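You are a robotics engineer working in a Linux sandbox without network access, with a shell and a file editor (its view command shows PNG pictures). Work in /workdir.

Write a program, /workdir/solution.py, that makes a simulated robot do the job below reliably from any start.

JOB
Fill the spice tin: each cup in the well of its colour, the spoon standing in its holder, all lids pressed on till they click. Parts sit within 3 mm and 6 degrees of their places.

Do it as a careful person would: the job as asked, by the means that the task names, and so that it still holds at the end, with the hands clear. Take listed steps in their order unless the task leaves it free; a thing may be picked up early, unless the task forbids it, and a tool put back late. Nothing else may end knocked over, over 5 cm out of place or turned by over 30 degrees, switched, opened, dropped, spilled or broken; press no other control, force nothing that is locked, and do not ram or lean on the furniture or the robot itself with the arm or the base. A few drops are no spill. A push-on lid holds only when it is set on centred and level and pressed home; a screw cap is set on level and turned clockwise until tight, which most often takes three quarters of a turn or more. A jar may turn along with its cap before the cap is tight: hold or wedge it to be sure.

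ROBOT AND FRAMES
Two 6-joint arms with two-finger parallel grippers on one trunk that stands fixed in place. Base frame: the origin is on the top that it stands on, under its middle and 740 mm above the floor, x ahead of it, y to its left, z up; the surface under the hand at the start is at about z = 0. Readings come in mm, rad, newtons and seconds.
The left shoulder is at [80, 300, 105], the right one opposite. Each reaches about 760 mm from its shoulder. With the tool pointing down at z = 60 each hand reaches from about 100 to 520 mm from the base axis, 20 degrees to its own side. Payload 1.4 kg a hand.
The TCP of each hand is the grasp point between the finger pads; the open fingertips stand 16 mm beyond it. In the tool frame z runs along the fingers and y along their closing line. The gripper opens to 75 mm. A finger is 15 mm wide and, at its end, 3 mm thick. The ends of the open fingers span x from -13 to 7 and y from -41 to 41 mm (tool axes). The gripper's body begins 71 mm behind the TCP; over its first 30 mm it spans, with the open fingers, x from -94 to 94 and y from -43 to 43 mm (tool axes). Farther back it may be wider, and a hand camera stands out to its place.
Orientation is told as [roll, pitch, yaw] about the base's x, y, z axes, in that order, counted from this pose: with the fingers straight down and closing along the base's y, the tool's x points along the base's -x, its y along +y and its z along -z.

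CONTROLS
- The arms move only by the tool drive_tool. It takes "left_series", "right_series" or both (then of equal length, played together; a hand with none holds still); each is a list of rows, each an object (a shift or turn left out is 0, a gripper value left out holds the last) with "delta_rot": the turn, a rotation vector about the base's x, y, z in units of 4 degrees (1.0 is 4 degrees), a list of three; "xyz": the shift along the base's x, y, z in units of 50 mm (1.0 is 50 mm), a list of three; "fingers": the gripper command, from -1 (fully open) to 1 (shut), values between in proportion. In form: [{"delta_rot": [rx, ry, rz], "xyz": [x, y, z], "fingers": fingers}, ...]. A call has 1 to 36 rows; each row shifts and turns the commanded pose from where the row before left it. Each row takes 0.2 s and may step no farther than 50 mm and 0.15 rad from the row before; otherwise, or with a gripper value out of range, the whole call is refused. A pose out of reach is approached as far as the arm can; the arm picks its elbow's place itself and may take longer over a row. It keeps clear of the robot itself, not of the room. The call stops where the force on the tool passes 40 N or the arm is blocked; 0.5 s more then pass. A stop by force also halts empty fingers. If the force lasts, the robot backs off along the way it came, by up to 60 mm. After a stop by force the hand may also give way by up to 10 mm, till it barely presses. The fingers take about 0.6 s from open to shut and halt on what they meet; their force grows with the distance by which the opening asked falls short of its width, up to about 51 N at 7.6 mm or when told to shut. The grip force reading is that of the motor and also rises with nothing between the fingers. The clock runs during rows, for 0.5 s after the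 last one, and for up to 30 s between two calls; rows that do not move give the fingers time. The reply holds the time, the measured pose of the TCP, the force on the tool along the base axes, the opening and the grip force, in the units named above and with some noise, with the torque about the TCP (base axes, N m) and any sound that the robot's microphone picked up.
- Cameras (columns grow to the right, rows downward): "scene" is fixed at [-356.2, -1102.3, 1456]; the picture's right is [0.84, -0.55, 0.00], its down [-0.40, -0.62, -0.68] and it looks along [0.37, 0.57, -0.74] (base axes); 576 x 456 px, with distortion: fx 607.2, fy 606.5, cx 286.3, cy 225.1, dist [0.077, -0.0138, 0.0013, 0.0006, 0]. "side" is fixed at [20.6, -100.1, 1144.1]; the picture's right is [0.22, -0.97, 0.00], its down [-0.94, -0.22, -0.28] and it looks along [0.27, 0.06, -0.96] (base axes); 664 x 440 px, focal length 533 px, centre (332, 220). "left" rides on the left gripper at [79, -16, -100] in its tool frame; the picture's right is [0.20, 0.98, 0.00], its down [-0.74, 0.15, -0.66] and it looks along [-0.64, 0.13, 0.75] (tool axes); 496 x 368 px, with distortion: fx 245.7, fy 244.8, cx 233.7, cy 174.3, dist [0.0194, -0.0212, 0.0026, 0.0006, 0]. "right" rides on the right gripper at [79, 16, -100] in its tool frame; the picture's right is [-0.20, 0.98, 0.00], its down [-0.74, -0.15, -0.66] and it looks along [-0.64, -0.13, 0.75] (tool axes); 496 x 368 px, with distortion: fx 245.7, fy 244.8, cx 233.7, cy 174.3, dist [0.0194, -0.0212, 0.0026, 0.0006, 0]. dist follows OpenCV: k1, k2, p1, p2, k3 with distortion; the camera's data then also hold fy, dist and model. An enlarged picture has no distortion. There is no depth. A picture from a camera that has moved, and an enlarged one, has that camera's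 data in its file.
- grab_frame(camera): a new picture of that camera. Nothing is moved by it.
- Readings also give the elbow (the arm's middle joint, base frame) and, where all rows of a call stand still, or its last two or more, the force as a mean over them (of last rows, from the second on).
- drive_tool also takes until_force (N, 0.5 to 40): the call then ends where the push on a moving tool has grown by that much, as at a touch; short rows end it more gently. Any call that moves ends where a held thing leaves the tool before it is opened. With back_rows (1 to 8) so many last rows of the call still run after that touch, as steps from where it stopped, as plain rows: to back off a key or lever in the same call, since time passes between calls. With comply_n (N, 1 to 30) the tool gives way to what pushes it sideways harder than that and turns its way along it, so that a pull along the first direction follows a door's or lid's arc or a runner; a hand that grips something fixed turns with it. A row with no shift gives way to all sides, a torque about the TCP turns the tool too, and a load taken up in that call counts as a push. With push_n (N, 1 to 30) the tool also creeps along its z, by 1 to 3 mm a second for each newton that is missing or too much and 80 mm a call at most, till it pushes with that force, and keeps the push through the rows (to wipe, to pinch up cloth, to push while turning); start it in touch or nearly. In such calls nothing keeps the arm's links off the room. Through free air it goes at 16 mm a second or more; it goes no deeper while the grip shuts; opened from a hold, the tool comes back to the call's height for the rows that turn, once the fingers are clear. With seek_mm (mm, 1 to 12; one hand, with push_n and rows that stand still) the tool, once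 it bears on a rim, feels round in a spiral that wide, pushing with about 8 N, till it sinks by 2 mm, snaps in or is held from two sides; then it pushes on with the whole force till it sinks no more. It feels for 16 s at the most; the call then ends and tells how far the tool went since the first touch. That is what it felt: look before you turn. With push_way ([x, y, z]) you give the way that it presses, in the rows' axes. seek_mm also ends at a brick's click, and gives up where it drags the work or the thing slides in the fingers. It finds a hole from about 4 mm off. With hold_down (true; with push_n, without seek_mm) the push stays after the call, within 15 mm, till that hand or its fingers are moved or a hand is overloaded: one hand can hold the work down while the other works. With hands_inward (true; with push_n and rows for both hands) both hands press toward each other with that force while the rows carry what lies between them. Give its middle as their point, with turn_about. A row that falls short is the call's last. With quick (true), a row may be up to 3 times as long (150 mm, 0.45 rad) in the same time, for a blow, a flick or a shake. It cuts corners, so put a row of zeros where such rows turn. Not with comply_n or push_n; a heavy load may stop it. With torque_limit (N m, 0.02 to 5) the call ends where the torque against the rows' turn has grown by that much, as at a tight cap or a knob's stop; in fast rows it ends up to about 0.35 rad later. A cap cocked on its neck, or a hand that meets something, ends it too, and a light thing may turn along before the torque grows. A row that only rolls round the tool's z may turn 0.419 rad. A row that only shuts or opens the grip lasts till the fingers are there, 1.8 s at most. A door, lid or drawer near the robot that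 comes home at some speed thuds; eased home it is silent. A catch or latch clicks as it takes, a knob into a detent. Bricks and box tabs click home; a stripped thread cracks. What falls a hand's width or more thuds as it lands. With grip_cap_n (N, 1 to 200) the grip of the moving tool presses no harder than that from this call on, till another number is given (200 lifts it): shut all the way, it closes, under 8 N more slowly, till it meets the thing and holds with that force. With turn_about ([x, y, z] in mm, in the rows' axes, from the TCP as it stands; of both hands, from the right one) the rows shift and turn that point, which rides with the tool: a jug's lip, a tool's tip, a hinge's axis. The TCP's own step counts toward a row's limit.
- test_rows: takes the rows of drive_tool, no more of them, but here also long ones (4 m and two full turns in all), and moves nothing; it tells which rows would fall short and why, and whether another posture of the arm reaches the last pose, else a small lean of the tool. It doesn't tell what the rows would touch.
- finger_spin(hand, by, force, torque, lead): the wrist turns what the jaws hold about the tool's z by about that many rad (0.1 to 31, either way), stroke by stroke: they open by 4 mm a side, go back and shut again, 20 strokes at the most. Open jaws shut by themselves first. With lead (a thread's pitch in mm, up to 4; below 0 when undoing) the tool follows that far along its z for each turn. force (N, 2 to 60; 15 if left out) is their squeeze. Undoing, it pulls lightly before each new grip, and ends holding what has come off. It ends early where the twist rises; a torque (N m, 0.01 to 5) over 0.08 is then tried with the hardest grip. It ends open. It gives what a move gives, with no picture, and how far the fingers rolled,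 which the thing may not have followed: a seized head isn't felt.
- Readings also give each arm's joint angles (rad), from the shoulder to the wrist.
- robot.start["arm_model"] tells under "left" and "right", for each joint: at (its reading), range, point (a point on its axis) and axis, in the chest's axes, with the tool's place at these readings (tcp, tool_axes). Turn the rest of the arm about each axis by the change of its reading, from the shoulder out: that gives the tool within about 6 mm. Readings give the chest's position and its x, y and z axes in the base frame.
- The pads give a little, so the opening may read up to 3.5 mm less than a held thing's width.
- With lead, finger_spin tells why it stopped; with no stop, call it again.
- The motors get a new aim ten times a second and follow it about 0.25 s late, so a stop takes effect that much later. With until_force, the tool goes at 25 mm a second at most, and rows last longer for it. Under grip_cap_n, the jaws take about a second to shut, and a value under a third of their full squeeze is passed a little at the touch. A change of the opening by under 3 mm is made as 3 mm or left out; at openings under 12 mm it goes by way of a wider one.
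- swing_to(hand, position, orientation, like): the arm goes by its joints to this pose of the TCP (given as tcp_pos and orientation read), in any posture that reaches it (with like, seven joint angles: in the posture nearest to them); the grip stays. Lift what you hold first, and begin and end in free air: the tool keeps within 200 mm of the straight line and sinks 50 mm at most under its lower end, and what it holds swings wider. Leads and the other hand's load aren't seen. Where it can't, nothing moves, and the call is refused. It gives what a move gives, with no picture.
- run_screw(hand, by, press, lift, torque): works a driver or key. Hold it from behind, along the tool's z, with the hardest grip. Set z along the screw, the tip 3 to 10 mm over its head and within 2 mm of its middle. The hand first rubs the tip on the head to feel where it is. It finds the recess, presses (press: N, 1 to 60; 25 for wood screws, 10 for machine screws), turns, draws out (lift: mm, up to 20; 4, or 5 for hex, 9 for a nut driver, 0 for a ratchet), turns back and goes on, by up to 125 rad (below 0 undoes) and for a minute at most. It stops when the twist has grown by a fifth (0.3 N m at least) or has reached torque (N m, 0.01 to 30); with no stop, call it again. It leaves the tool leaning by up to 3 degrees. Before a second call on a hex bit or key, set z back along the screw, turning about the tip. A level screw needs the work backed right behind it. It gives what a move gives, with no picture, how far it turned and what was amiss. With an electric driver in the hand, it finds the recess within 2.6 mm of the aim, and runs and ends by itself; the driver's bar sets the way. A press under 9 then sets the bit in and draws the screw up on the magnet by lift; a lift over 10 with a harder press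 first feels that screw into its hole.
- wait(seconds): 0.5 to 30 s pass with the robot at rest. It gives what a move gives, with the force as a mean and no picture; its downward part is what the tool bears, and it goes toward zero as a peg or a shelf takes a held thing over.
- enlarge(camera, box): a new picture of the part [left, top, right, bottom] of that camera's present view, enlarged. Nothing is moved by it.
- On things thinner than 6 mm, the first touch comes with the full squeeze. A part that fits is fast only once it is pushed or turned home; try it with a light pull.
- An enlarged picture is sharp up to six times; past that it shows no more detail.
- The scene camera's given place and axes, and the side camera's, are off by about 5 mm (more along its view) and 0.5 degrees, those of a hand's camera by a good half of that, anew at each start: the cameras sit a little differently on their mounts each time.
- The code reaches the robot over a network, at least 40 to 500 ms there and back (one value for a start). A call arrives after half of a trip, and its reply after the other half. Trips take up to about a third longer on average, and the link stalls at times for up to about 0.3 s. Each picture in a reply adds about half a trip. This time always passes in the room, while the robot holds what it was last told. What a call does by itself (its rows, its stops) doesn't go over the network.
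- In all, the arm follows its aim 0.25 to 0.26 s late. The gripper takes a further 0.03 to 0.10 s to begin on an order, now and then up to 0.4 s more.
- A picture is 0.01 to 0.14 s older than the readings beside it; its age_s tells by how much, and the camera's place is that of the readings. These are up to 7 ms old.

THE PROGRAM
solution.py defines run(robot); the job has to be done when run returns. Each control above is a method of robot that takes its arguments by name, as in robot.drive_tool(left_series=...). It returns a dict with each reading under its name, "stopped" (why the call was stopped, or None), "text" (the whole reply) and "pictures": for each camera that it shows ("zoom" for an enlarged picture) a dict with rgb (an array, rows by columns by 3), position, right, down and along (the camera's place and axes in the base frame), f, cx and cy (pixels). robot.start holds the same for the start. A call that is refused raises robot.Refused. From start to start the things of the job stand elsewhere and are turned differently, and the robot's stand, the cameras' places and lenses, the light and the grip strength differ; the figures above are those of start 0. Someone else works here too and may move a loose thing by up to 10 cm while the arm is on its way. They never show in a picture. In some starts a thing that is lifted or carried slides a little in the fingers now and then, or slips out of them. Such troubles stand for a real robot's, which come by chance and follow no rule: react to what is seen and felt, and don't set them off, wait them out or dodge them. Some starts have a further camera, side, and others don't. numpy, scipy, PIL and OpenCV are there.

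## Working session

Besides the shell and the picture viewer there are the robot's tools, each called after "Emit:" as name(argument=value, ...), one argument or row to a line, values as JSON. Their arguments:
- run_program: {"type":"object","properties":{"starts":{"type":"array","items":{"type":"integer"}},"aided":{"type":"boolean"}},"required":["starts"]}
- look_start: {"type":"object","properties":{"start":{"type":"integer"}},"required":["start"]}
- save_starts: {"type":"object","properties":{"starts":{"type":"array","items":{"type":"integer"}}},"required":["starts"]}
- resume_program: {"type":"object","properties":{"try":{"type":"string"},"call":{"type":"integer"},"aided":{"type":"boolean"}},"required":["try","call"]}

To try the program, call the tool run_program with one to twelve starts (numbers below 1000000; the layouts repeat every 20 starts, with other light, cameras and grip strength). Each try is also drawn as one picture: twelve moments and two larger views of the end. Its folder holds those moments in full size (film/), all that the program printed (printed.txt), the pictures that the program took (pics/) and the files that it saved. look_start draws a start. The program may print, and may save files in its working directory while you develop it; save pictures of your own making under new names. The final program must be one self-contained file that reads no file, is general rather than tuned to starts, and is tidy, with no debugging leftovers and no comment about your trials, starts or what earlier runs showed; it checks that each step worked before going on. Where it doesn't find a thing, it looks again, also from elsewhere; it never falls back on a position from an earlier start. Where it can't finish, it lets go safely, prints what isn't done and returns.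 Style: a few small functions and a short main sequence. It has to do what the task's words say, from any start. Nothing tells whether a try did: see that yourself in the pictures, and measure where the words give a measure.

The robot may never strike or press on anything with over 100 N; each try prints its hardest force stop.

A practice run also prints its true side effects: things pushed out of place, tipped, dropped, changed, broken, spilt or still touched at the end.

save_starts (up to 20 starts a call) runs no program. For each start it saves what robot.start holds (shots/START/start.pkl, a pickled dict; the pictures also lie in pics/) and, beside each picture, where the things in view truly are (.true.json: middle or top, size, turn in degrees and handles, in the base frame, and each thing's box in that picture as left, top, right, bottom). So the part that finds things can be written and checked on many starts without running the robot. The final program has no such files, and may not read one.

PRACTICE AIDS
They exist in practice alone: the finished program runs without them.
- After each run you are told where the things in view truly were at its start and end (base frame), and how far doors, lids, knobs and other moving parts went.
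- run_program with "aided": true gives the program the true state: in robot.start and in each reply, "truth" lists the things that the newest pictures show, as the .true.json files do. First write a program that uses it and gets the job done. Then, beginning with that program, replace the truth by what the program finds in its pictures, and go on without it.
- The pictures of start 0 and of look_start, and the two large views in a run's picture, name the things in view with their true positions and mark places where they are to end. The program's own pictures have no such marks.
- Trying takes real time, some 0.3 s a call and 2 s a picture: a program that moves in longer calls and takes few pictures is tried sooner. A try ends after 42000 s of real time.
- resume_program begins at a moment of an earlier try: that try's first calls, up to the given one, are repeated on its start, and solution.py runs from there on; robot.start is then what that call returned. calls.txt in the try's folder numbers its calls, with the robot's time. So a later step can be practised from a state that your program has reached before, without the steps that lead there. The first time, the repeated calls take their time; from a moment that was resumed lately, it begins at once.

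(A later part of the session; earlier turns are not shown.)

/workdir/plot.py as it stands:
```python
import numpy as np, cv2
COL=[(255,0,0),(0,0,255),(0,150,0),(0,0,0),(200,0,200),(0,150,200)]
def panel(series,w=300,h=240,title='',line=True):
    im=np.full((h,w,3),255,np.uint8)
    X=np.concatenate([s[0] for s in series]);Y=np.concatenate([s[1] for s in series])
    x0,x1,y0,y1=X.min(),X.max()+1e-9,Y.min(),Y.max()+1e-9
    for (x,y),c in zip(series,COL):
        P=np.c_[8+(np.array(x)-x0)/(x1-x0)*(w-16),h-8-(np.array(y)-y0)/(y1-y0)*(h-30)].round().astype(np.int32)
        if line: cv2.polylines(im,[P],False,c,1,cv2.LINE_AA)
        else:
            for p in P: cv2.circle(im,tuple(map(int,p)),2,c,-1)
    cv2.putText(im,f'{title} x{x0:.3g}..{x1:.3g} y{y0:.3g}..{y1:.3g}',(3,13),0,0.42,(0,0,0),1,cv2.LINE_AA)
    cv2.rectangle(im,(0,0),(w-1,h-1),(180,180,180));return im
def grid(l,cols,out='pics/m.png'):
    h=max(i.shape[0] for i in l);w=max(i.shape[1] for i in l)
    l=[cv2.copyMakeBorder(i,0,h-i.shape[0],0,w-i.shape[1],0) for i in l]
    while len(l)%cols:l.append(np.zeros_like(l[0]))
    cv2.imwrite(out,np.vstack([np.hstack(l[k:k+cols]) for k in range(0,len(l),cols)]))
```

```bash
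cd /workdir && cat src/d_sight.py src/e_spot.py src/f_scene.py
```

```text
# ---------------------------------------------------------------- pictures

class View(Body):
    """A picture from a hand's camera. It is good for as long as that hand stands still."""

    def __init__(self, arm, picture):
        axes = Rotation.from_matrix(np.array([picture[key] for key in ("right", "down", "along")]).T).as_matrix()
        super().__init__((picture["position"] - arm.read_tcp) @ arm.read_axes + arm.mount,
                         arm.read_axes.T @ axes, arm)
        self.focal = np.array([picture["f"], picture.get("fy", picture["f"])])
        self.centre = np.array([picture["cx"], picture["cy"]]) - 0.5
        self.rgb = np.minimum(picture["rgb"] * arm.gain / 255, 1)
        self.size = self.rgb.shape[1::-1]
        if "dist" in picture:
            lens = np.vstack([np.c_[np.diag(self.focal), self.centre], UP])
            maps = cv2.initUndistortRectifyMap(lens, np.array(picture["dist"]), None, lens, self.size, cv2.CV_32F)
            self.rgb = np.clip(cv2.remap(self.rgb, *maps, cv2.INTER_CUBIC, borderMode=cv2.BORDER_REPLICATE), 0, 1)
        self.lab = cv2.cvtColor(self.rgb, cv2.COLOR_RGB2Lab)
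        self.free = self.past_hand()

    def past_hand(self):
        """Mask of the pixels that the camera's own gripper does not cover."""
        free = np.ones(self.size[::-1], np.uint8)
        finger = np.vstack([FINGER, [[7, 0, -62], [7, 30, -62], [-60, 0, -50]]])
        palm = np.array([[-60, -150, -38], [-60, 150, -38], [0, 150, -90], [0, -150, -90]])
        for part in both_fingers(finger, self.parent.width) + [palm]:
            cv2.fillConvexPoly(free, cv2.convexHull(self.pixels(self.parent.world(part)).astype(np.int32)), 0)
        rim = 2 * int(self.focal[0] / 130) + 3
        return cv2.erode(free, np.ones((rim, rim)), borderValue=0).astype(np.float32)

    def pixels(self, points):
        local = self.local(points)
        return local[..., :2] / np.maximum(local[..., 2:], 1) * self.focal + self.centre

    def shows(self, points):
        return sample(self.free, self.pixels(points)[None])[0] > 0.9


def sample(image, pixels):
    return cv2.remap(image, pixels.astype(np.float32), None, cv2.INTER_LINEAR)


def open_edges(view, thing, things):
    """The thing's edges that nothing hides in the view."""
    eye, axes = view.pose()[0], thing.pose()[1]
    points, ways = thing.edges(thing.local(eye))
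    points = thing.world(points)
    seen = view.shows(points)
    for other in things:
        seen &= ~other.hides(points, eye, -0.4 if other is thing else 0.8)
    return points[seen], ways[seen] @ axes.T


def edge_errors(view, points, ways, blur):
    """How far the picture's edges lie beside these, how sure that is, and which way that is measured."""
    local = view.local(points)
    across = unit(np.cross(ways, points - view.pose()[0]))
    spots = view.pixels(points)
    along = unit(view.pixels(points + 0.1 * ways) - spots)
    normal = along[:, ::-1] * [1, -1]
    scale = ((view.pixels(points + 0.1 * across) - spots) * normal).sum(1) / 0.1      # pixels to a mm
    spread = np.maximum(blur * np.abs(scale), 0.6)[:, None]
    steps = np.arange(-(3 * spread.max() + 2).round(), 3 * spread.max() + 2, 0.5)
    lines = spots[:, None] + steps[:, None] * normal[:, None]
    colours = sum(sample(view.lab, lines + k * along[:, None]) for k in (-1, 0, 1)) / 3
    slope = 2 * np.linalg.norm(gaussian_filter1d(colours, 1.2, axis=1, order=1), axis=2)
    left, middle, right = slope[:, :-2], slope[:, 1:-1], slope[:, 2:]
    peak = (middle > left) & (middle >= right) & (sample(view.free, lines[:, 1:-1]) > 0.9)
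    where = steps[1:-1] + 0.25 * np.clip((left - right) / np.minimum(left + right - 2 * middle, -1e-6), -1, 1)
    weight = peak * middle ** 2 / (middle ** 2 + 9) * np.exp(-0.5 * (where / spread) ** 2)
    total = weight.sum(1)
    return (weight * where).sum(1) / (total + 1e-9) / scale, total / (total + 0.15), across


def fit(views, things, freedom, screens=(), blurs=(3, 2.2, 1.6, 1.2, 0.9, 0.7, 0.5, 0.4, 0.4)):
    """Move bodies till the things' edges match the views; tell for each thing how much of it matches.

    `freedom` gives, for each body that may move, how unsure its turn and its place are."""
    sure = np.concatenate([1 / (np.r_[np.radians(turn), shift] + 1e-5) ** 2 for turn, shift in freedom.values()])
    moved, support = np.zeros(len(sure)), {}
    for blur in blurs:
        normal, pull = np.diag(sure), -sure * moved
        support = {thing: np.zeros(2) for thing in things}
        for view, thing in itertools.product(views, things):
            points, ways = open_edges(view, thing, screens)
            if len(points) < 3:
                continue
            errors, weights, across = edge_errors(view, points, ways, blur)
            support[thing] += weights.sum(), len(points)
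            rows = np.hstack([(int(thing.rides_on(body)) - view.rides_on(body)) * leverage(body, points, across)
                              for body in freedom])
            weights = weights / (0.5 + blur) ** 2
            normal += rows.T @ (weights[:, None] * rows)
            pull += rows.T @ (weights * errors)
        step = np.linalg.solve(normal, pull)
        moved += step
        for body, change in zip(freedom, step.reshape(-1, 6)):
            body.axes, body.place = rot(change[:3]) @ body.axes, body.place + change[3:]
    return {thing: matched / max(count, 25) for thing, (matched, count) in support.items()}


def poses(bodies):
    return {body: (body.place, body.axes) for body in bodies}


def put(saved):
    for body, pose in saved.items():
        body.place, body.axes = pose


def leverage(body, points, across):
    """How a turn and a shift of the body, in its parent's axes, move points along `across`."""
    axes = np.eye(3) if body.parent is None else body.parent.pose()[1]
    return np.hstack([np.cross(points - body.pose()[0], across) @ axes, across @ axes])


def seek(view, thing, screens, reach):
    """The shift across the line of sight, up to `reach`, that lays a thing's edges best on those of the picture."""
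    points, ways = open_edges(view, thing, screens)
    if len(points) < 10:
        return np.zeros(3)
    sight = unit(points.mean(0) - view.pose()[0])
    aside, steps = unit(np.cross(sight, UP)), np.linspace(-reach, reach, 61)
    shifts = np.array(list(itertools.product(steps, steps))) @ [aside, np.cross(aside, sight)]
    normal = 1.5 * unit(view.pixels(points + 0.1 * ways) - view.pixels(points))[:, ::-1] * [1, -1]
    spots, smooth = view.pixels(points + shifts[:, None]), cv2.GaussianBlur(view.lab, None, 1)
    strength = ((sample(smooth, spots + normal) - sample(smooth, spots - normal)) ** 2).sum(2)
    return shifts[np.argmax((strength / (strength + 50) * sample(view.free, spots)).sum(1))]


def calibrate(arm, views):
    """Find where the camera truly sits, from the outline of the fingers in pictures of different scenes."""
    view = views[-1]
    view.lab = cv2.cvtColor(np.max([each.rgb for each in views], axis=0), cv2.COLOR_RGB2Lab)
    view.free, before = np.ones_like(view.free), view.place
    fit([view], [Fingers(arm)], {view: ([0, 0, 0], [4, 4, 4])}, blurs=(5, 5, 4, 3, 2, 1.5, 1, 0.7, 0.5))
    arm.mount = arm.mount + view.place - before


# ---------------------------------------------------------------- spotting things

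CELL = 1.5          # mm to a pixel of a plan
TINTS = {"turmeric": (0.32, -1.55, -0.25), "masoor": (0.66, -0.57, -0.3), "chilli": (1.14, -0.22, -0.65),
         "urad": (0.06, -0.13, -0.35), "mustard": (0.12, -0.04, -1.5), "cumin": (0.35, -0.39, -1.05),
         "fennel": (-0.13, -0.6, -0.6), "tray": (0, 0, -0.7), "wood": (0.21, -0.32, -0.35)}
TINT_SPREAD = np.array([0.06, 0.12, 0.35])


def tints(rgb):
    """For each pixel the logarithms of red to green, of blue to green, and of the brightness."""
    logs = np.log(rgb + 0.02)
    return np.dstack([logs[..., 0] - logs[..., 1], logs[..., 2] - logs[..., 1], logs.max(2)])


def balance(arm, views):
    """Take the camera's colour cast out, so that the trays and the table come out in their known tints."""
    seen, cast = np.vstack([tints(view.rgb)[view.free > 0][::11] for view in views]), np.zeros(3)
    offsets = np.vstack([seen - TINTS[name] for name in ("tray", "wood")])
    for reach in (0.25, 0.2, 0.15, 0.1, 0.07):
        cast = np.median(offsets[(np.abs(offsets - cast) < [reach, reach, 0.7]).all(1)], axis=0)
    arm.gain = arm.gain * np.exp([-cast[0], 0, -cast[1]] - cast[2]).astype(np.float32)


def brassiness(tint):
    """About 0.7 for brass, 0.2 for wood and 0 for steel."""
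    return (-tint[..., 1] - 0.8 * tint[..., 0]) * (tint[..., 0] > 0.05)


def brass_only(view):
    """The view as a grey picture in which brass alone is bright."""
    view = copy.copy(view)
    view.lab = 100 * np.dstack([np.clip(brassiness(tints(view.rgb)), 0.3, 0.6)] * 3)
    return view


class Plan:
    """A view redrawn as from straight above, true to scale for what lies at height z."""

    def __init__(self, view, z):
        self.eye, axes = view.pose()
        steps = np.arange(-210, 210, CELL)
        middle = self.eye + 100 * unit(at_height(axes[:, 2], 0))
        self.points = np.dstack(np.meshgrid(middle[0] + steps, middle[1] + steps, z))
        pixels = view.pixels(self.points)
        self.free = (sample(view.free, pixels) > 0.9) & (unit(self.eye - self.points)[..., 2] > 0.46)
        self.lab = sample(view.lab, pixels)
        self.tint = tints(sample(view.rgb, pixels))

    def roundness(self, radius):
        """For each place, how much of a circle round it lies on edges."""
        smooth = cv2.GaussianBlur(self.lab, None, 0.7)
        across, down = (cv2.Sobel(smooth, -1, *way) / 8 for way in ((1, 0), (0, 1)))
        xx, yy, xy = (across ** 2).sum(2), (down ** 2).sum(2), (across * down).sum(2)
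        steps = CELL * np.arange(-int(radius / CELL) - 4, int(radius / CELL) + 5)
        x, y = np.meshgrid(steps, steps)
        ring = np.exp(-0.5 * ((np.hypot(x, y) - radius) / 1.5) ** 2)
        ring, twice, weight = ring / ring.sum(), 2 * np.arctan2(y, x), self.free / (xx + yy + 4)
        edge = spread((xx - yy) * weight, ring * np.cos(twice)) + spread(2 * xy * weight, ring * np.sin(twice))
        return edge / np.maximum(spread(self.free, ring), 0.6)

    def discs(self, radius):
        """Name, place and brightness of the round patches that have a spice's colour, the clearest first."""
        score, found = self.roundness(radius), []
        cells = np.argwhere((score > 0.5) & (score == cv2.dilate(score, disc(40))))
        for cell in sorted(map(tuple, cells), key=lambda cell: -score[cell]):
            tint, around = (self.tint_near(self.points[cell], *reach) for reach in ((0, 19), (30, 38)))
            unshaded = tint - [0, 0, (around[2] + 0.8) / 2]
            off, name = min((np.linalg.norm((unshaded - TINTS[name]) / TINT_SPREAD), name) for name in TINTS)
            if off < 4 and name in WELLS and np.linalg.norm((tint - around) / TINT_SPREAD) > 0.9:
                found.append((name, self.points[cell], tint[2]))
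        return found

    def bare_table(self):
        """Places, 20 mm apart, with nothing but the table's wood all round them."""
        wood = (np.abs(cv2.medianBlur(self.tint, 5) - TINTS["wood"]) < [0.12, 0.2, 1]).all(2) & self.free
        places = self.points[cv2.erode(wood.astype(np.uint8), disc(96), borderValue=0) > 0]
        return {tuple(place) for place in 20 * np.round(places[(np.abs(wrap(places, 20)) < 2).all(1)] / 20)}

    def tint_near(self, place, inner, outer):
        distance = np.linalg.norm(self.points - place, axis=2)
        tints = self.tint[self.free & (distance >= inner) & (distance < outer)]
        return np.median(tints, axis=0) if len(tints) > 120 else np.full(3, np.nan)

    def blobs(self, mask):
        """Middle, width, area, tint and surrounding tint of each patch that is wholly in view."""
        mask = cv2.morphologyEx(mask.astype(np.uint8), cv2.MORPH_OPEN, disc(4))
        depth, (count, labels) = cv2.distanceTransform(mask, cv2.DIST_L2, 5), cv2.connectedComponents(mask)
        for label in range(1, count):
            patch = labels == label
            if self.free[patch].all():
                middle = self.points[patch].mean(0)
                yield (middle, 2 * CELL * depth[patch].max() - CELL, patch.sum() * CELL ** 2,
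                       np.median(self.tint[patch], axis=0), self.tint_near(middle, 16, 26))

    def lowered(self, place, z):
        """Where the line of sight through a place on the plan meets height z."""
        return self.eye + (place - self.eye) * (z - self.eye[2]) / (place[2] - self.eye[2])


def spread(image, kernel):
    return cv2.filter2D(image.astype(np.float32), -1, kernel, borderType=cv2.BORDER_CONSTANT)


def disc(diameter):
    size = 2 * int(diameter / CELL / 2) + 1
    return cv2.getStructuringElement(cv2.MORPH_ELLIPSE, (size, size))


def spot_tin(discs):
    """The tin, from three or more coloured discs that lie as its wells do."""
    best = []
    for (name, place, _), (other, there, _) in itertools.combinations(discs, 2):
        axes = turned(bearing(there - place) - bearing(WELLS[other] - WELLS[name]))
        agree = [each for each in discs if apart(place + axes @ (WELLS[each[0]] - WELLS[name]), each[1]) < 9]
        best = max(best, agree, key=len)
    if len(best) < 3:
        return None
    wells, places = (np.array([x + 1j * y for x, y, _ in points])
                     for points in ([WELLS[each[0]] for each in best], [each[1] for each in best]))
    yaw = np.angle(np.vdot(wells - wells.mean(), places - places.mean()))
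    middle = places.mean() - wells.mean() * np.exp(1j * yaw)
    return Thing("tin", TIN, [middle.real, middle.imag, 0], rot(UP * yaw))


def spot_rim(plan, tin):
    """The tin, by its rim alone, near where it was; it is taken not to have turned."""
    score = plan.roundness(95.5) * (np.linalg.norm(plan.points - tin.place, axis=2) < 140)
    place = plan.points.reshape(-1, 3)[score.argmax()]
    return Thing("tin", TIN, at_height(place, 0), tin.axes) if score.max() > 0.5 else None


def spot_small_things(plan):
    """Lids by their black knobs, and the spoon as a small patch that is yellower than wood."""
    found, light = [], plan.tint[..., 2]
    for place, width, area, tint, around in plan.blobs(cv2.morphologyEx(light, cv2.MORPH_BLACKHAT, disc(42)) > 0.6):
        if tint[2] < -1.2 and np.abs(tint[:2]).max() < 0.25 and tint[2] + 0.7 < around[2]:
            if 9 < width < 17.5 and area < 560:
                found.append(Thing("lid", LID, at_height(plan.lowered(place, TRAY + 17), TRAY)))
            elif 19 < width < 37 and area < 2000:
                found.insert(0, Thing("big lid", BIG_LID, at_height(plan.lowered(place, TRAY + 43), TRAY)))
    for place, width, area, tint, around in plan.blobs(brassiness(plan.tint) > 0.42):
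        if width < 26 and 70 < area < 1100 and tint[1] > -1.25 and around[1] > -0.6:
            found.append(Spoon("spoon", SPOON_IN_STAND, at_height(plan.lowered(place, TRAY + 40), TRAY)))
    return found


# ---------------------------------------------------------------- what is where

FARTHEST = 515.0          # x of the hands' reach; what shows beyond it is drawn on the instruction sheet


class Scene:
    """What the hands' cameras have seen so far."""

    def __init__(self, robot):
        self.robot, self.things, self.tin = robot, [], None
        self.left, self.right = Arm(robot, "left"), Arm(robot, "right")
        self.spots = set()           # places on the table and the left tray where a thing can be stood
        self.last_seen = {}          # by name: where a thing that has been lost was last seen
        self.last_look = {}          # for each arm: its place, its joints, and where it saw which loose things

    def other(self, arm):
        return self.right if arm is self.left else self.left

    def loose(self, name=None):
        return [thing for thing in self.things if thing.parent is None and name in (None, thing.name)]

    def packed(self, name=None):
        return [thing for thing in self.things
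                if thing.parent is not None and thing.rides_on(self.tin) and name in (None, thing.name)]

    def known(self, name):
        return [thing for thing in self.loose(name) if thing.proof]

    def forget(self, thing):
        """Note that a thing is lost. A tin with something in it stays in the scene till it is seen again."""
        thing.proof, self.last_seen[thing.name] = 0, thing.pose()[0]
        if not (thing is self.tin and self.packed()):
            self.things.remove(thing)

    def frame(self, arm):
        return View(arm, self.robot.grab_frame(camera=arm.side)["pictures"][arm.side])

    def close_up(self, view, points):
        """An enlarged picture of the part of a view that holds the points, in a list; none if they fill the view."""
        pixels, size = view.pixels(points), np.array(view.size)
        half = size * max((np.ptp(pixels, axis=0) / size).max() / 2, 0.1)
        if half[0] > 0.4 * size[0]:
            return []
        middle = np.clip((pixels.min(0) + pixels.max(0)) / 2, half, size - half)
        box = [int(value) for value in np.r_[middle - half, middle + half]]
        return [View(view.parent, self.robot.enlarge(camera=view.parent.side, box=box)["pictures"]["zoom"])]

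    def look(self, arm, closely=None):
        """Take a picture, bring the scene and the arm's pose up to date, and return the things that it shows."""
        view, before = self.frame(arm), poses(self.things + [arm])
        shown = self.spot(view)
        shown += [thing for thing in self.loose() if thing not in shown and (
            apart(arm.place, thing.place) < thing.shape.radius + 20 or (closely and closely.rides_on(thing)))]
        shown += self.packed() * (self.tin in shown) + [arm.held] * bool(arm.held)
        views = [view] + (self.close_up(view, closely.corners(12)) if closely in shown else [])
        if closely in self.loose():
            support = self.best_fit(views, shown, closely, before[closely])
        else:
            support = fit(views, shown, self.freedom(arm, shown), self.things)
        seen = [thing for thing in shown if support[thing] > 0.4]
        if self.tin not in seen and sum(thing in seen for thing in self.packed()) > 4:
            seen.append(self.tin)
        standing = [thing for thing in seen if thing.parent is None]
        put({body: pose for body, pose in before.items() if body not in seen + [arm] * bool(standing)})
        for thing in self.loose():
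            if thing in seen:
                thing.proof += support[thing]
            elif thing not in before or self.is_gone(thing, view, seen):
                self.forget(thing)
        self.tin = next(iter(self.loose("tin")), None)
        self.straighten(arm, standing)
        return seen

    def best_fit(self, views, shown, near, was):
        """Fit from where the thing `near` was, and from three distances: its rings can be taken for each other."""
        arm, eye, results = views[0].parent, views[0].pose()[0], []
        freedom = self.freedom(arm, shown)
        start = poses(freedom)
        for stretch in (None, 0, -0.07, 0.07):
            put(start)
            if stretch is None:
                put({near: was})
                shift = seek(brass_only(views[0]) if near.name == "spoon" else views[0], near, self.things, 24)
                near.place, arm.place = near.place + at_height(shift, 0), arm.place - shift[2] * UP
            else:
                arm.place = arm.place + UP * stretch * (eye - near.place)[2]
                for thing in set(shown) & set(self.loose()):
                    thing.place = thing.place + at_height(stretch * (thing.place - eye), 0)
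            results.append((fit(views, shown, freedom, self.things), poses(freedom)))
        support, best = max(results, key=lambda result: result[0][near] + np.mean(list(result[0].values())))
        put(best)
        return support

    def freedom(self, arm, shown):
        """How unsure the turn and the place of the hand and of each shown thing are."""
        tilt = min(0.2 + 2 * np.abs(arm.q - self.last_look.get(arm, [0, 9])[1]).max(), 4)
        freedom = {arm: ([tilt, tilt, 0], [0, 0, 2 * tilt])}
        for thing in shown:
            if thing is arm.held:
                freedom[thing.parent] = [1, 1.5, 1], [2, 0.7, 2]
            elif thing.parent is None:
                freedom[thing] = [0, 0, 3 * (thing.name in ("tin", "spoon"))], [6, 6, 0]
            elif not thing.seated:
                freedom[thing] = [3, 3, 0], [2, 2, 3]
            elif thing.shape is CUP:
                freedom[thing] = [0, 0, 0], [0.7, 0.7, 0]
        return freedom

    def spot(self, view):
        """The loose things that a view seems to show, put where it shows them; new ones join the scene."""
        low, high = Plan(view, 12), Plan(view, 46)
        cups, filled = high.discs(27.2), [thing.name for thing in self.packed()]
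        tin = spot_tin([each for each in low.discs(25.7) if each[0] not in filled]
                       + [each for each in cups if each[0] in filled])
        tin = tin or (self.tin and spot_rim(Plan(view, 50), self.tin))
        spotted = [self.enter(tin, 1000)] if tin else []
        self.tin = next(iter(self.loose("tin")), None)
        cups = [Thing(name, CUP, at_height(place, TRAY), light=light) for name, place, light in cups]
        for thing in cups + spot_small_things(low):
            top = thing.world(UP * thing.shape.height)[None]
            known = spotted + [each for each in self.things if each.parent or each is self.tin]
            if thing.place[0] < FARTHEST and not any(
                    each.overlaps(thing) or each.hides(top, low.eye, 3)[0] for each in known):
                spotted.append(self.enter(thing, 1000 if thing.name == "spoon" else 45))
        return spotted

    def enter(self, thing, reach):
        """The known thing that a spotted one is, or else that one. A cup is named by its least shaded view."""
        for known in sorted(self.loose(), key=lambda each: apart(each.place, thing.place)):
            if apart(known.place, thing.place) < (reach if known.name == thing.name else 28 * (known.shape is thing.shape)):
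                known.place, known.axes = at_height(thing.place, known.place[2]), thing.axes
                known.light, known.name = max((known.light, known.name), (thing.light, thing.name))
                return known
        self.things.append(thing)
        return thing

    def is_gone(self, thing, view, seen):
        """Whether a thing that the view does not show ought to have been in it."""
        points, eye = thing.corners(3), view.pose()[0]
        plain = (unit(eye - thing.place)[2] > 0.7 and view.shows(points).all()
                 and not any(each.hides(points, eye, 3).any() for each in self.things if each is not thing))
        return thing is not self.tin and (plain or any(each.overlaps(thing) for each in seen))

    def straighten(self, arm, seen):
        """Correct the hand's yaw by how standing things seem to drift sideways as it travels."""
        was, _, places = self.last_look.get(arm, (None, None, {}))
        drifts = [thing.place - places[thing] for thing in seen if thing in places]
        if drifts and np.linalg.norm(np.median(drifts, axis=0)) < 4 + 0.1 * apart(arm.place, was):
            sideways = np.cross(UP, arm.place - was)
            gain = arm.yaw_doubt / (arm.yaw_doubt * sideways @ sideways + 3.0 ** 2)
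            turn = rot(UP * gain * (sideways @ np.median(drifts, axis=0)))
            arm.yaw_doubt = arm.yaw_doubt * (1 - gain * sideways @ sideways) + 0.002 ** 2
            for body in [arm] + seen:
                body.place, body.axes = arm.place + turn @ (body.place - arm.place), turn @ body.axes
        arm.learn()
        self.last_look[arm] = arm.place, arm.q, {thing: thing.place for thing in seen}
```

```bash
cd /workdir && cat src/g_handle.py; cat src/m_main.py src/z_dev.py x5.py
```

```text
# ---------------------------------------------------------------- planning a grasp

CARRY = 72.0        # height of a carried thing's foot: above all that stands about
CLEAR = 92.0        # least height of the TCP on its way about
LEANS = ((10, 15, 20), (25,), (30,), (35,))      # of the fingers; the first are preferred
ANY_LEAN = sum(LEANS, ())
# The lean, the pinch point in the tool frame, the tool's axes at the start and at the goal, and where the thing stood.
Grasp = collections.namedtuple("Grasp", "arm lean pad take leave start")


def hand_points(arm, opening):
    """Points on the outside of the fingers, the palm and the camera, in the tool frame."""
    z = np.array([16.5, 12, 8, 4, 0, -5, -11, -20, -30, -40])
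    far, thick = -5.7 - 0.8 * (16 - z), np.interp(-z, -FINGER[3:, 2], FINGER[3:, 1])
    finger = np.vstack([np.c_[7.3 + part * (far - 7.3), thick * share, z]
                        for part, share in ((0, 0), (0, 1), (0.5, 1), (1, 0.7))])
    corners = np.array(list(itertools.product((-1, 0, 1), repeat=3)))
    camera = [79, -16 if arm.side == "left" else 16, -100] + 14 * corners
    return np.vstack(both_fingers(finger, opening) + [camera, [0, 0, -80] + corners * [40, 45, 15]])


def best_axes(scene, arm, thing, foot, lean, pad, opening, enough, yaw=None):
    """The reachable way to hold the thing at `foot` that leaves the hand most room, and that room.

    The fingers lean away from the arm's base or across that way; given `yaw`, roughly toward that."""
    if apart(foot, arm.chain.base) > 450 + 5 * lean:
        return None, -np.inf
    pinch, hand, options = foot + UP * thing.shape.grip[0], hand_points(arm, opening) - pad, []
    near = [each for each in scene.things if each is not thing and apart(each.pose()[0], foot) < 170 + each.shape.radius]
    for turn in range(-90, 91, 6) if yaw is None else range(-36, 37, 6):
        axes = tool_axes(turn + (bearing(foot - arm.chain.base) if yaw is None else yaw), lean)
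        points = pinch + hand @ axes.T
        room = min([each.gap(points) for each in near] + [points[:, 2].min() + 10, enough]
                   + [np.linalg.norm((points - post)[:, :2], axis=1).min() - 84 for post in (arm.chain.base, 0)])
        options.append((room - abs(turn) / 50, room, axes))
    for _, room, axes in sorted(options, key=lambda option: -option[0])[:20]:
        tcp = pinch - axes @ pad
        if all(arm.reaches(tcp + UP * rise, axes) for rise in (CARRY + 8 - foot[2], 0)):
            return axes, room
    return None, -np.inf


def plan_grasp(scene, arm, thing, start, goal, leans, yaw=None):
    """How the arm can take the thing at `start` and set it down at `goal`; None if it cannot."""
    pads, plans = thing.shape.grip[2], []
    for lean, (x, z) in itertools.product(leans, pads):
        pad = np.array([x, 0, z])
        leave, room = best_axes(scene, arm, thing, goal, lean, pad, thing.shape.grip[1] + 5, 6)
        take, space = best_axes(scene, arm, thing, start, lean, pad, open_for(thing), 12, yaw)
        score = min(room, space / 2) - (lean - leans[0]) / 6 - pads.index((x, z)) / 3
        if room > 0.5 and space > (0.5 if thing.parent else 3):
            plans.append((score, Grasp(arm, lean, pad, take, leave, start)))
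            if score > 4:
                break
    return max(plans, key=lambda plan: plan[0], default=(0, None))[1]


def open_for(thing):
    """How wide the fingers open round it. Between the cups in the tin there is little room."""
    return min(thing.shape.grip[1] + (6 if thing.shape is CUP and isinstance(thing.parent, Thing) else 26), FULL_OPEN)


def room_at(scene, thing, place):
    """How far the thing would be from all others, if it stood there."""
    return min(apart(place, each.place) - each.shape.radius - thing.shape.radius
               for each in scene.loose() if each is not thing)


def free_spots(scene, thing):
    return [np.array(spot) for spot in scene.spots if room_at(scene, thing, spot) > 8]


# ---------------------------------------------------------------- handling

def park(scene, arm):
    place = np.array([300.0, 420.0 if arm is scene.left else -450.0, 140.0])
    if np.linalg.norm(arm.place - place) > 30:
        arm.swing(place, tool_axes(0, 10))


def make_way(scene, arm):
    park(scene, scene.other(arm))


def expect(scene, arm, thing, closely=None):
    """Look, and make sure that the thing is still what it was and about where it was."""
    was, name = thing.pose()[0], thing.name
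    if thing not in scene.look(arm, closely):
        if thing in scene.things:
            scene.forget(thing)
        raise Trouble(f"the {name} is not to be seen")
    if thing.name != name or apart(thing.pose()[0], was) > 25:
        raise Trouble(f"the {name} is not where it was")


def holds(arm, thing):
    return -4 < arm.width - thing.shape.grip[1] < 3


def pick(scene, thing, grasp):
    arm, height = grasp.arm, thing.shape.grip[0]

    def tcp():
        return thing.pose()[0] + UP * height - grasp.take @ grasp.pad

    make_way(scene, arm)
    top = max(CLEAR - tcp()[2], CARRY - thing.pose()[0][2])
    arm.swing(tcp() + UP * top, grasp.take, opening=open_for(thing))
    expect(scene, arm, thing, thing)
    for _ in range(5):
        arm.land(tcp() + UP * 18, grasp.take, top - 28)
        expect(scene, arm, thing, thing)
        miss = (arm.place - tcp()) @ turned(yaw_of(arm.axes))
        note("over", thing.name, miss)
        if (np.abs(miss[:2]) < [1.8, 2.5]).all():
            break
    arm.lift(tcp()[2] - arm.place[2])
    note("down", (arm.place - tcp()) @ turned(yaw_of(arm.axes)))
    if np.linalg.norm(arm.place - tcp()) > 3.5:
        arm.settle(tcp(), grasp.take, top - 10, 1.5)
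    if arm.place[2] - tcp()[2] > 4:
        raise Trouble(f"the fingers do not come down round the {thing.name}")
    arm.grip(0, grip_cap_n=30 if thing.shape is CUP else 200)
    if not holds(arm, thing):
        arm.grip(open_for(thing))
        raise Trouble(f"the fingers missed the {thing.name}")
    hold(thing, grasp)
    scene.look(arm, thing)
    note("gripped", arm.width, thing.parent.place - grasp.pad, np.degrees(rotvec(thing.parent.axes)))
    arm.lift(CARRY - thing.pose()[0][2])
    check_hold(scene, arm)
    note("lifted", thing.parent.place - grasp.pad, np.degrees(rotvec(thing.parent.axes)))


def hold(thing, grasp):
    """From now on the thing rides between the arm's fingers."""
    arm = grasp.arm
    pinch = Body(arm.local(thing.world(UP * thing.shape.grip[0])), parent=arm)
    thing.attach(pinch)
    pinch.place[1] = 0
    pinch.axes = rot(np.cross(thing.axes[:, 2], thing.axes[:, 2] * [1, 0, 1]))
    if isinstance(thing, Spoon):         # the pinch turns its bowl flat to the pads
        thing.shape, thing.axes = SPOON, thing.axes @ turned(wrap(yaw_of(arm.axes) + 90 - yaw_of(thing.pose()[1]), 180))
    arm.held, arm.grasp, arm.clicked = thing, grasp, False


def check_hold(scene, arm, target=None):
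    """Look, and make sure that the held thing is still held, and that its target shows."""
    seen = scene.look(arm, target and arm.held)
    if arm.held not in seen or not holds(arm, arm.held):
        raise Trouble(f"the {arm.held.name} is no longer held properly")
    if target and target not in seen:
        scene.forget(target)
        raise Trouble(f"the {target.name} is not where it was")


def holding_pose(arm, foot, axes):
    """The tool pose, close to `axes`, in which the held thing stands upright on `foot`."""
    place, own = arm.held.pose()
    axes = rot(np.cross(axes @ arm.axes.T @ own[:, 2], UP)) @ axes
    return foot - axes @ arm.local(place), axes


def let_go(arm, parent, opening):
    arm.grip(opening)
    arm.held.attach(parent)
    arm.held = None


def rise_clear(scene, arm):
    """Raise the fingertips above all that stands about."""
    height = max([CLEAR] + [thing.pose()[0][2] + thing.shape.height + 32 for thing in scene.packed()])
    if arm.place[2] < height:
        arm.lift(height + 3 - arm.place[2])


def set_down(scene, arm, foot, axes):
    """Stand the held thing on a tray or on the table, at about `foot`."""
    thing = arm.held
    arm.swing(*holding_pose(arm, at_height(foot, CARRY + 3), axes))
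    scene.look(arm)
    places = [foot + [x, y, 0] for x, y in itertools.product(range(-12, 13, 3), repeat=2)]
    foot = max(places, key=lambda place: min(room_at(scene, thing, place), 14) - apart(place, foot) / 10)
    if room_at(scene, thing, foot) < 4:
        raise Trouble(f"there is no room for the {thing.name}")
    arm.land(*holding_pose(arm, foot - 3 * UP, axes), CARRY - foot[2])
    let_go(arm, None, open_for(thing))
    thing.place, thing.axes = at_height(thing.place, foot[2]), turned(yaw_of(thing.axes))
    rise_clear(scene, arm)
    expect(scene, arm, thing)


def put_away(scene, arm):
    """Stand the held thing where it came from, or on the nearest free spot."""
    thing, grasp = arm.held, arm.grasp
    spots = free_spots(scene, thing) + [grasp.start] * (room_at(scene, thing, grasp.start) > 4)
    for spot in sorted(spots, key=lambda spot: apart(spot, grasp.start)):
        axes, room = best_axes(scene, arm, thing, spot, grasp.lean, grasp.pad, open_for(thing), 12, yaw_of(grasp.take))
        if room > 3:
            return set_down(scene, arm, spot, axes)
    raise Trouble(f"there is nowhere to stand the {thing.name}")


def insert(scene, grasp, base, seat, depth, within, look):
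    """Lower the held thing on to its seat, a place in the frame of `base` that lies `depth` below its mouth."""
    arm = grasp.arm

    def miss():
        return arm.held.pose()[0] - base.world(seat)

    for attempt in range(8):
        above = base.world(seat) + UP * (depth + 6)
        arm.settle(*holding_pose(arm, above, grasp.leave), CARRY - above[2], 0.7 * within)
        note("settled", miss())
        look()
        note("mouth", miss(), np.degrees(arm.held.pose()[1][:2, 2]), true(scene, arm.held))
        if np.hypot(*miss()[:2]) < within * (1 + attempt / 6):
            arm.lift(-miss()[2] - 4)
            look()
            note("sunk", miss(), np.degrees(arm.held.pose()[1][:2, 2]), arm.force, true(scene, arm.held))
            if miss()[2] < 0.6 * depth and np.hypot(*miss()[:2]) < 3:
                return
    raise Trouble(f"the {arm.held.name} does not go in")


def carry_over(scene, grasp, goal):
    grasp.arm.swing(*holding_pose(grasp.arm, at_height(goal, CARRY + 3), grasp.leave))
    check_hold(scene, grasp.arm, scene.tin)
    note("top", grasp.arm.held.pose()[0] - goal, np.degrees(grasp.arm.held.pose()[1][:2, 2]))


# ---------------------------------------------------------------- the job

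def recover(scene, arm, keep_spoon):
    """After a trouble: note what has slipped out, raise the hand, and stand down what it still holds."""
    thing = arm.held
    if thing and not holds(arm, thing):
        over_tin = scene.tin and apart(thing.pose()[0], scene.tin.place) < TIN.radius
        let_go(arm, scene.tin if over_tin else None, thing.shape.grip[1])
        if not over_tin:
            scene.forget(thing)
    rise_clear(scene, arm)
    if arm.held:
        arm.lift(max(CARRY - thing.pose()[0][2], 0))
        if not (keep_spoon and thing.name == "spoon"):
            put_away(scene, arm)


def attempt(label, action, *arguments):
    """Tell whether the action came off."""
    try:
        action(*arguments)
        return True
    except Trouble as trouble:
        note("TROUBLE", f"{label}: {trouble}")
        return False


def persist(scene, label, step, *arguments):
    """Do a step, trying again after troubles; tell whether it got done."""
    for tries_left in range(5, -1, -1):
        if attempt(label, step, scene, *arguments):
            note("DONE", label)
            return True
        for arm in (scene.left, scene.right):
            if not any(attempt("recovering", recover, scene, arm, tries_left > 0) for _ in range(3)):
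                return False
    return False


def park_both(scene):
    park(scene, scene.left)
    park(scene, scene.right)


def job_steps():
    return ([("the survey", survey), ("the spoon", stand_spoon)]
            + [(f"the {name} cup", seat_cup, name) for name in WELLS]
            + [(f"the lid of the {name} cup", close_cup, name) for name in WELLS]
            + [("the big lid", close_tin)])


def run(robot):
    scene, steps = Scene(robot), job_steps()
    while steps and persist(scene, *steps[0]):
        steps.pop(0)
    persist(scene, "parking", park_both)
    print("Not done: " + ", ".join(step[0] for step in steps) if steps else "The tin is filled and closed.")


import pickle
LOG=[]
class Spy:
    """dev only: records every call"""
    def __init__(s,robot): s.r=robot; s.start=robot.start; s.Refused=robot.Refused; s.tag=''; s.scene=None; s.n=0; s.first=0
    def __getattr__(s,name):
        f=getattr(s.r,name)
        def call(**kw):
            r=f(**kw);s.n+=1;SPY[0]=s
            st=snap(s.scene) if name=='grab_frame' and s.scene else None
            LOG.append(dict(name=name,kw=kw,tag=s.tag,r={k:v for k,v in r.items()},state=st))
            if r.get('stopped') or (name=='drive_tool' and any(w in r['text'].lower() for w in('click','sound','thud','heard'))): note('REPLY',r.get('stopped'),r.get('heard'))
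            return r
        return call
    def save(s,**extra): pickle.dump(dict(log=LOG,start=s.start,first=s.first,**extra),open('log.pkl','wb'))
SPY=[None]
def snap(S):
    ix={id(t):i for i,t in enumerate(S.things)}
    def par(t):
        p=t.parent
        return None if p is None else ix[id(p)] if id(p) in ix else (p.parent.side,p.place.copy(),p.axes.copy())
    return dict(spots=set(S.spots),more=[(t.light,t.proof,t.seated) for t in S.things],gain={a.side:a.gain for a in(S.left,S.right)},things=[(t.name,t.place.copy(),t.axes.copy(),par(t)) for t in S.things],arms={a.side:(a.skew,a.shift,a.mount,a.yaw_doubt,a.slack.copy(),S.last_look.get(a,[None,None])[:2]) for a in(S.left,S.right)})
def note(*a):
    t=' '.join(map(str,['[%d]'%(SPY[0].n if SPY[0] else 0),*[np.round(x,1).tolist() if isinstance(x,(np.ndarray,float)) else x for x in a]]))
    if SPY[0]: open('notes.txt','a').write(t+'\n')
    if not SPY[0] or a[0] in('TROUBLE','END'): print(t[:150],flush=True)
def restore(S,st):
    A={'left':S.left,'right':S.right};S.things=[]
    for n,p,a,par in st['things']:
        sh={'tin':TIN,'lid':LID,'big lid':BIG_LID,'spoon':SPOON}.get(n,CUP);S.things.append(Thing(n,sh,p,a) if n!='spoon' else Spoon(n,SPOON if par is not None else SPOON_IN_STAND,p,a))
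    for a in A.values(): a.held=None
    S.spots=st.get('spots',set())
    for i,t in enumerate(S.things): t.light,t.proof,t.seated=st['more'][i] if 'more' in st else (0.,2.,isinstance(st['things'][i][3],int))
    for t,(n,p,a,par) in zip(S.things,st['things']):
        if isinstance(par,int): t.parent=S.things[par]
        elif par: t.parent=Body(par[1],par[2],A[par[0]]);A[par[0]].held=t
    S.tin=next(iter(S.loose('tin')),None)
    for s,a in A.items():
        a.skew,a.shift,a.mount,a.yaw_doubt,a.slack,ll=st['arms'][s];a.place,a.axes=a.read_tcp+a.shift,a.skew@a.read_axes
        S.last_look.pop(a,None)
        if 'gain' in st: a.gain=st['gain'][s]
        if ll is not None and ll[0] is not None: S.last_look[a]=(ll[0],ll[1],{}) if len(ll)==2 else (ll,a.q,{})
def begin(robot):
    robot=Spy(robot)
    if 'STATE' in globals(): robot.start={**STATE['start'],**robot.start};robot.n=robot.first=STATE['call']
    S=Scene(robot);robot.scene=S
    if 'STATE' in globals(): restore(S,STATE['state'])
    return robot,S
def true(S,thing):
    T=[l['r'] for l in LOG[-3:] if 'truth' in l['r']]
    if not T: return ''
    T=T[-1]['truth'];tin=[t for t in T if t['name']=='round spice tin']
    if not tin: return ''
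    c,A=np.array(tin[0]['centre']),turned(tin[0]['yaw']+90)
    L=sorted([t for t in T if thing.name in t['name'].replace('clear ','') and apart(t['centre'],c)<110],key=lambda t:apart(t['centre'],thing.pose()[0]))[:1]
    return ' '.join('TRUE %s z%g t%s'%(((t['centre']-c)@A)[:2].round(1).tolist(),t['foot_top_z'][0],t.get('tilt')) for t in L)
def run(robot):
    robot,S=begin(robot)
    try:
        done=[t.name for t in S.packed() if t.seated]+['lid of the '+t.parent.name for t in S.packed('lid') if t.seated]+['survey']*('STATE' in globals())
        steps=[s for s in job_steps() if s[0][4:].replace(' cup','') not in done]
        while steps and persist(S,*steps[0]): steps.pop(0)
        persist(S,'parking',park_both)
        note('END',[s[0] for s in steps][:1])
    finally: robot.save()
```

```bash
cd /workdir && cat src/h_job.py; cat why.py dev.py
```

```text
# ---------------------------------------------------------------- finding things

SWEEP = [(250, -270, -70), (290, -130, -70), (310, 40, -70), (330, -40, 70), (310, 150, 70), (260, 320, 70)]


def lookouts(scene, arm, shift=(0, 0)):
    """Poses from which the arm's camera overlooks its side of the table."""
    places = [(np.array([x + shift[0], arm.chain.base[1] + y + shift[1], 135]), yaw) for x, y, yaw in SWEEP]
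    return [(arm, place, tool_axes(yaw, 8)) for place, yaw in places
            if place[1] < 480 and arm.reaches(place, tool_axes(yaw, 8))]


def survey(scene):
    """Sweep each camera over the table: once to see how it sits on its hand, and back to see what is where."""
    for arm in (scene.right, scene.left):
        make_way(scene, arm)
        poses, views = lookouts(scene, arm), []
        for _, place, axes in poses[1:]:
            arm.swing(place, axes)
            views.append(scene.frame(arm))
        balance(arm, views)
        calibrate(arm, views)
        for _, place, axes in poses[::-1]:
            arm.swing(place, axes)
            scene.look(arm)
            scene.spots |= {spot for spot in Plan(scene.frame(arm), 0).bare_table() if 170 < spot[0] < 450}
        note("mount", arm.mount, np.degrees(rotvec(arm.skew)), arm.shift)
    on_tray = [thing.place for thing in scene.loose() if thing.place[1] > find(scene, "tin").place[1] + 100]
    scene.spots |= {tuple(((a + b) / 2).round()) for a, b in itertools.combinations_with_replacement(on_tray, 2)}
    note("survey", len(scene.things), [thing.name for thing in scene.things if thing.proof < 1])


def find(scene, name):
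    """A loose thing of that name, well seen and near the right arm. If none is known, the cameras search for one."""
    poses = [pose for arm in (scene.right, scene.left) for shift in ((0, 0), (-70, 65), (30, -60))
             for pose in lookouts(scene, arm, shift) if not arm.held] if not scene.known(name) else []
    poses.sort(key=lambda pose: apart(pose[1], scene.last_seen.get(name, scene.right.place)))
    while not scene.known(name):
        if not poses:
            raise Trouble(f"the {name} is not to be found")
        arm, place, axes = poses.pop(0)
        make_way(scene, arm)
        arm.swing(place, axes, opening=FULL_OPEN)
        scene.look(arm)
        note("search", name, place)
    return min(scene.known(name), key=lambda thing: apart(thing.place, scene.right.chain.base) - 300 * min(thing.proof, 1.5))


def bring_nearer(scene, thing, goal, leans):
    """If it helps, the left hand moves the thing to a free spot from which the right hand can take it."""
    def awkward(spot):
        reach = max(apart(spot, scene.right.chain.base), apart(spot, scene.left.chain.base) - 60)
        return reach - 3 * min(room_at(scene, thing, spot), 30)

    for spot in sorted(free_spots(scene, thing), key=awkward)[:5]:
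        grasp = (plan_grasp(scene, scene.right, thing, spot, goal, leans)
                 and plan_grasp(scene, scene.left, thing, thing.place, spot, ANY_LEAN))
        if grasp:
            note("relay", thing.name, thing.place, spot, grasp.lean)
            pick(scene, thing, grasp)
            set_down(scene, scene.left, spot, grasp.leave)
            return True
    return False


def astray(scene, name):
    """The thing of that name that an earlier try has left in the tin, if there is one."""
    return next((thing for thing in scene.packed(name) if not thing.seated), None)


def fetch(scene, name, goal):
    """Pick a thing up with the right hand, in such a way that it can be set down at `goal`."""
    thing = astray(scene, name) or find(scene, name)
    for leans in LEANS:
        grasp = plan_grasp(scene, scene.right, thing, thing.pose()[0], goal, leans)
        if grasp is None and thing.parent is None and bring_nearer(scene, thing, goal, leans):
            grasp = plan_grasp(scene, scene.right, thing, thing.place, goal, ANY_LEAN)
        if grasp:
            note("fetch", name, thing.pose()[0], grasp.lean)
            pick(scene, thing, grasp)
            return thing, grasp
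    raise Trouble(f"there is no way to move the {name}")


# ---------------------------------------------------------------- the steps

def sits_right(thing, seat):
    """Whether a thing that has just been seen is upright at its seat, a place in its parent's frame."""
    off, tilt = thing.place - seat, np.degrees(np.hypot(*thing.axes[:2, 2]))
    note("seated", thing.name, off, tilt, true(None, thing))
    if np.hypot(*off[:2]) < 3.5 and off[2] < 3.5 and tilt < 6:
        thing.place, thing.axes, thing.seated = at_height(thing.place, seat[2]), turned(yaw_of(thing.axes)), True
    return thing.seated


def check_seat(scene, arm, thing, seat):
    rise_clear(scene, arm)
    if thing not in scene.look(arm, thing) or not sits_right(thing, seat):
        raise Trouble(f"the {thing.name} does not sit right")


def sits_after_all(scene, name, base, seat):
    """Look from elsewhere at a thing that an earlier try has left in the tin."""
    thing = astray(scene, name)
    if thing is None:
        return False
    thing.attach(base)
    thing.place, thing.axes = at_height(thing.place, min(thing.place[2], seat[2] + 3)), turned(yaw_of(thing.axes))
    make_way(scene, scene.right)
    overlook(scene, scene.right, thing, thing.pose()[0], 50)
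    return (scene.right.clicked or "lid" not in name) and sits_right(thing, seat)


def overlook(scene, arm, thing, point, least):
    """Look at a thing from at least so far before and above a point of it."""
    yaw = bearing(point - arm.chain.base)
    places = [at_height(point - distance * heading(yaw), np.clip(distance + 10, 145, 190)) for distance in range(least, 340, 10)]
    arm.swing(next((tcp for tcp in places if arm.reaches(tcp, tool_axes(yaw, 33))), places[-1]), tool_axes(yaw, 33))
    expect(scene, arm, thing, thing)


def watch(scene, arm, helper):
    """See the held spoon's handle and the holder from two sides, since one camera cannot tell depth finely enough."""
    spoon, tin, views = arm.held, scene.tin, [scene.frame(arm), scene.frame(helper)]
    points = np.vstack([spoon.corners(4), tin.world(HOLDER + 12 * heading(np.arange(0, 360, 30)) - 10 * UP)])
    near, far = ((scene.close_up(view, points) + [view])[0] for view in views)
    support = fit([views[1], far], [tin], {tin: ([0, 0, 1], [1, 1, 0])}, scene.things)
    pinch, handle = spoon.parent, Thing("handle", HANDLE, np.zeros(3), parent=spoon)
    for _ in range(2):
        arm.adjust(-seek(near, tin, scene.things, 10))
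        was, sight = pinch.place, unit(pinch.place - near.place)
        support.update(fit([brass_only(near), brass_only(far)], [handle], {pinch: ([3] * 3, [10] * 3)}, [tin],
                           blurs=(8, 6, 5, 4, 3, 3, 2, 2, 1, 1, 0.5)))
        deeper = sight * (sight @ (pinch.place - was))        # an error of the arm rather than of the grip
        pinch.place = pinch.place - deeper
        arm.adjust(arm.axes @ deeper)
    note("watch", np.array(list(support.values())) * 100, arm.shift)
    if min(support.values()) < 0.5 or not holds(arm, spoon):
        raise Trouble("the spoon is not seen at its holder")


def plan_spoon(scene, spoon, goal):
    """No hand can take the spoon over from the other, so one has to lean far enough to reach both ends."""
    for lean, (arm, yaw) in itertools.product(range(15, 70, 5), ((scene.left, -90), (scene.right, 90))):
        grasp = plan_grasp(scene, arm, spoon, spoon.pose()[0], goal, (lean,), yaw + yaw_of(spoon.pose()[1]))
        if grasp:
            return grasp
    raise Trouble("there is no way to move the spoon")


def fetch_spoon(scene):
    """Pick the spoon up, unless a hand holds it already."""
    for arm in (scene.left, scene.right):
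        if arm.held:
            return arm.held, arm.grasp
    spoon = astray(scene, "spoon") or find(scene, "spoon")
    grasp = plan_spoon(scene, spoon, find(scene, "tin").world(HOLDER - 10 * UP))
    make_way(scene, grasp.arm)
    overlook(scene, grasp.arm, spoon, spoon.pose()[0], 50)
    pick(scene, spoon, grasp)
    return spoon, grasp


def stand_spoon(scene):
    """One hand sets the handle into the mouth of the holder and lets it slide home; the other one watches."""
    seat = at_height(HOLDER, 12)
    if sits_after_all(scene, "spoon", find(scene, "tin"), seat):
        return
    spoon, grasp = fetch_spoon(scene)
    arm, helper, tin = grasp.arm, scene.other(grasp.arm), find(scene, "tin")
    make_way(scene, arm)
    overlook(scene, arm, tin, tin.world(HOLDER), 170)
    mouth = tin.world(HOLDER)
    arm.swing(*holding_pose(arm, at_height(mouth, CARRY + 3), grasp.leave))
    overlook(scene, helper, tin, mouth, 170)
    arm.adjust(tin.world(HOLDER) - mouth)           # both hands now count from the same mouth
    scene.last_look.pop(arm)
    arm.land(*holding_pose(arm, at_height(tin.world(HOLDER), 58), grasp.leave), CARRY - 58)
    watch(scene, arm, helper)
    short = 0.7 * heading(yaw_of(grasp.leave) - yaw_of(tin.axes))       # a tip that meets the rim slides outward
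    insert(scene, grasp, tin, HOLDER - 6 * UP - short, 5, 0.9, lambda: watch(scene, arm, helper))
    let_go(arm, tin, 15)
    spoon.place = seat
    rise_clear(scene, arm)
    check_seat(scene, helper, spoon, seat)
    park(scene, helper)


def seat_cup(scene, name):
    tin, seat = find(scene, "tin"), WELLS[name] + UP * 4
    if sits_after_all(scene, name, tin, seat):
        return
    cup, grasp = fetch(scene, name, tin.world(seat))
    carry_over(scene, grasp, tin.world(seat))
    insert(scene, grasp, tin, seat, 7.7, 1.3, lambda: check_hold(scene, grasp.arm, tin))
    let_go(grasp.arm, tin, 61)
    check_seat(scene, grasp.arm, cup, seat)


def press_on(scene, name, base, seat, depth):
    """Set a lid on, let go of its knob, and press beside the knob till it clicks."""
    tin, arm = find(scene, "tin"), scene.right
    if sits_after_all(scene, name, base, seat):
        return
    lid, grasp = fetch(scene, name, base.world(seat))
    carry_over(scene, grasp, base.world(seat))
    insert(scene, grasp, base, seat + UP, depth, 1.0, lambda: check_hold(scene, arm, tin))
    let_go(arm, base, lid.shape.grip[1] + 6)
    arm.lift(-6)
    arm.press((10, 16, 22, 28, 33))
    if not arm.clicked:
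        raise Trouble(f"the {name} did not click")
    lid.place = at_height(lid.place, seat[2])
    check_seat(scene, arm, lid, seat)


def close_cup(scene, name):
    press_on(scene, "lid", scene.packed(name)[0], UP * 37, 4)


def close_tin(scene):
    press_on(scene, "big lid", scene.tin, UP * 41, 8)


# why.py scale RUN:call ...   replay looks, print supports, overlay -> pics/m.jpg
from show import *
import dev
out=[];F=dev.fit
def spy(views,things,*a,**k):
    s=F(views,things,*a,**k);print('   ',' '.join('%s %.2f%s'%(t.name[:4],v,t.pose()[0][:2].round().astype(int).tolist() if t.parent is None else '') for t,v in s.items()));spy.things=list(things);spy.views=views;return s
dev.fit=spy
for arg in sys.argv[2:]:
    run,want=arg.split(':');run=glob.glob('/workdir/runs/'+run.replace('s','_start'))[0].split('/')[-1]
    for n,make in looks(run):
        if str(n) in want.split(','):
            S,a,V=make();print(run,n,a.side,a.place.round());seen=S.look(a,focus(S,a,V))
            print('   ->',np.degrees(rotvec(a.skew)),a.shift)
            for im in [overlay(v,spy.things,float(sys.argv[1]),others=S.things) for v in spy.views[-1:]]: cv2.putText(im,str(n),(5,18),0,.6,(0,0,255),2);out.append(im)
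grid(out,3,'pics/m.jpg')
import pickle,glob,json,sys,time
for _f in sorted(glob.glob('/workdir/src/[a-y]*.py')): exec(compile(open(_f).read(),_f,'exec'))
from plot import grid
class Fake:
    def __init__(s,start): s.start=start
def frames(run,tag=None):
    """yield (arms, side, picture, entry) along a Spy log"""
    d=pickle.load(open(f'/workdir/runs/{run}/log.pkl','rb'));F=Fake(d['start']);A={s:Arm(F,s) for s in('left','right')}
    for l in d['log']:
        r=l['r']
        if 'left_tcp_pos' in r:
            for a in A.values(): a.read(r)
        if r.get('pictures') and (tag is None or l['tag']==tag): yield A,l['kw']['camera'],list(r['pictures'].values())[0],l
def overlay(view,things,s=2,gamma=.7,others=()):
    im=cv2.resize((255*view.rgb**gamma).astype(np.uint8)[...,::-1],None,fx=s,fy=s,interpolation=cv2.INTER_CUBIC)
    for t in things:
        P,_=open_edges(view,t,list(things)+list(others))
        for u in view.pixels(P): cv2.circle(im,(int(round((u[0]+.5)*s-.5)),int(round((u[1]+.5)*s-.5))),1 if s>2 else 0,(0,255,0),-1)
    cs,_=cv2.findContours(cv2.resize(view.free,None,fx=s,fy=s).astype(np.uint8),cv2.RETR_LIST,cv2.CHAIN_APPROX_SIMPLE);cv2.drawContours(im,cs,-1,(255,0,255),1)
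    return im
def truth(n):
    T=[]
    for c in ('scene','side','left','right'):
        try: L=json.load(open(f'/workdir/shots/{n%20}/pics/000_{c}.true.json'))['things']
        except FileNotFoundError: continue
        for t in L:
            if not any(t['centre']==u['centre'] for u in T): T.append(t)
    return T
def as_things(T):
    out=[]
    for t in T:
        n=t['name'];sh=TIN if 'tin' in n.split() else LID if 'clear' in n else BIG_LID if 'big' in n else SPOON if 'spoon' in n else CUP if 'cup' in n else None
        if sh: out.append(Thing(n.split()[0] if sh is CUP else {id(TIN):'tin',id(LID):'lid',id(BIG_LID):'big lid',id(SPOON):'spoon'}[id(sh)],sh,at_height(t['centre'],t['foot_top_z'][0]),turned(t['yaw']+90)))
    return out
np.set_printoptions(precision=2,suppress=True,linewidth=170)
```

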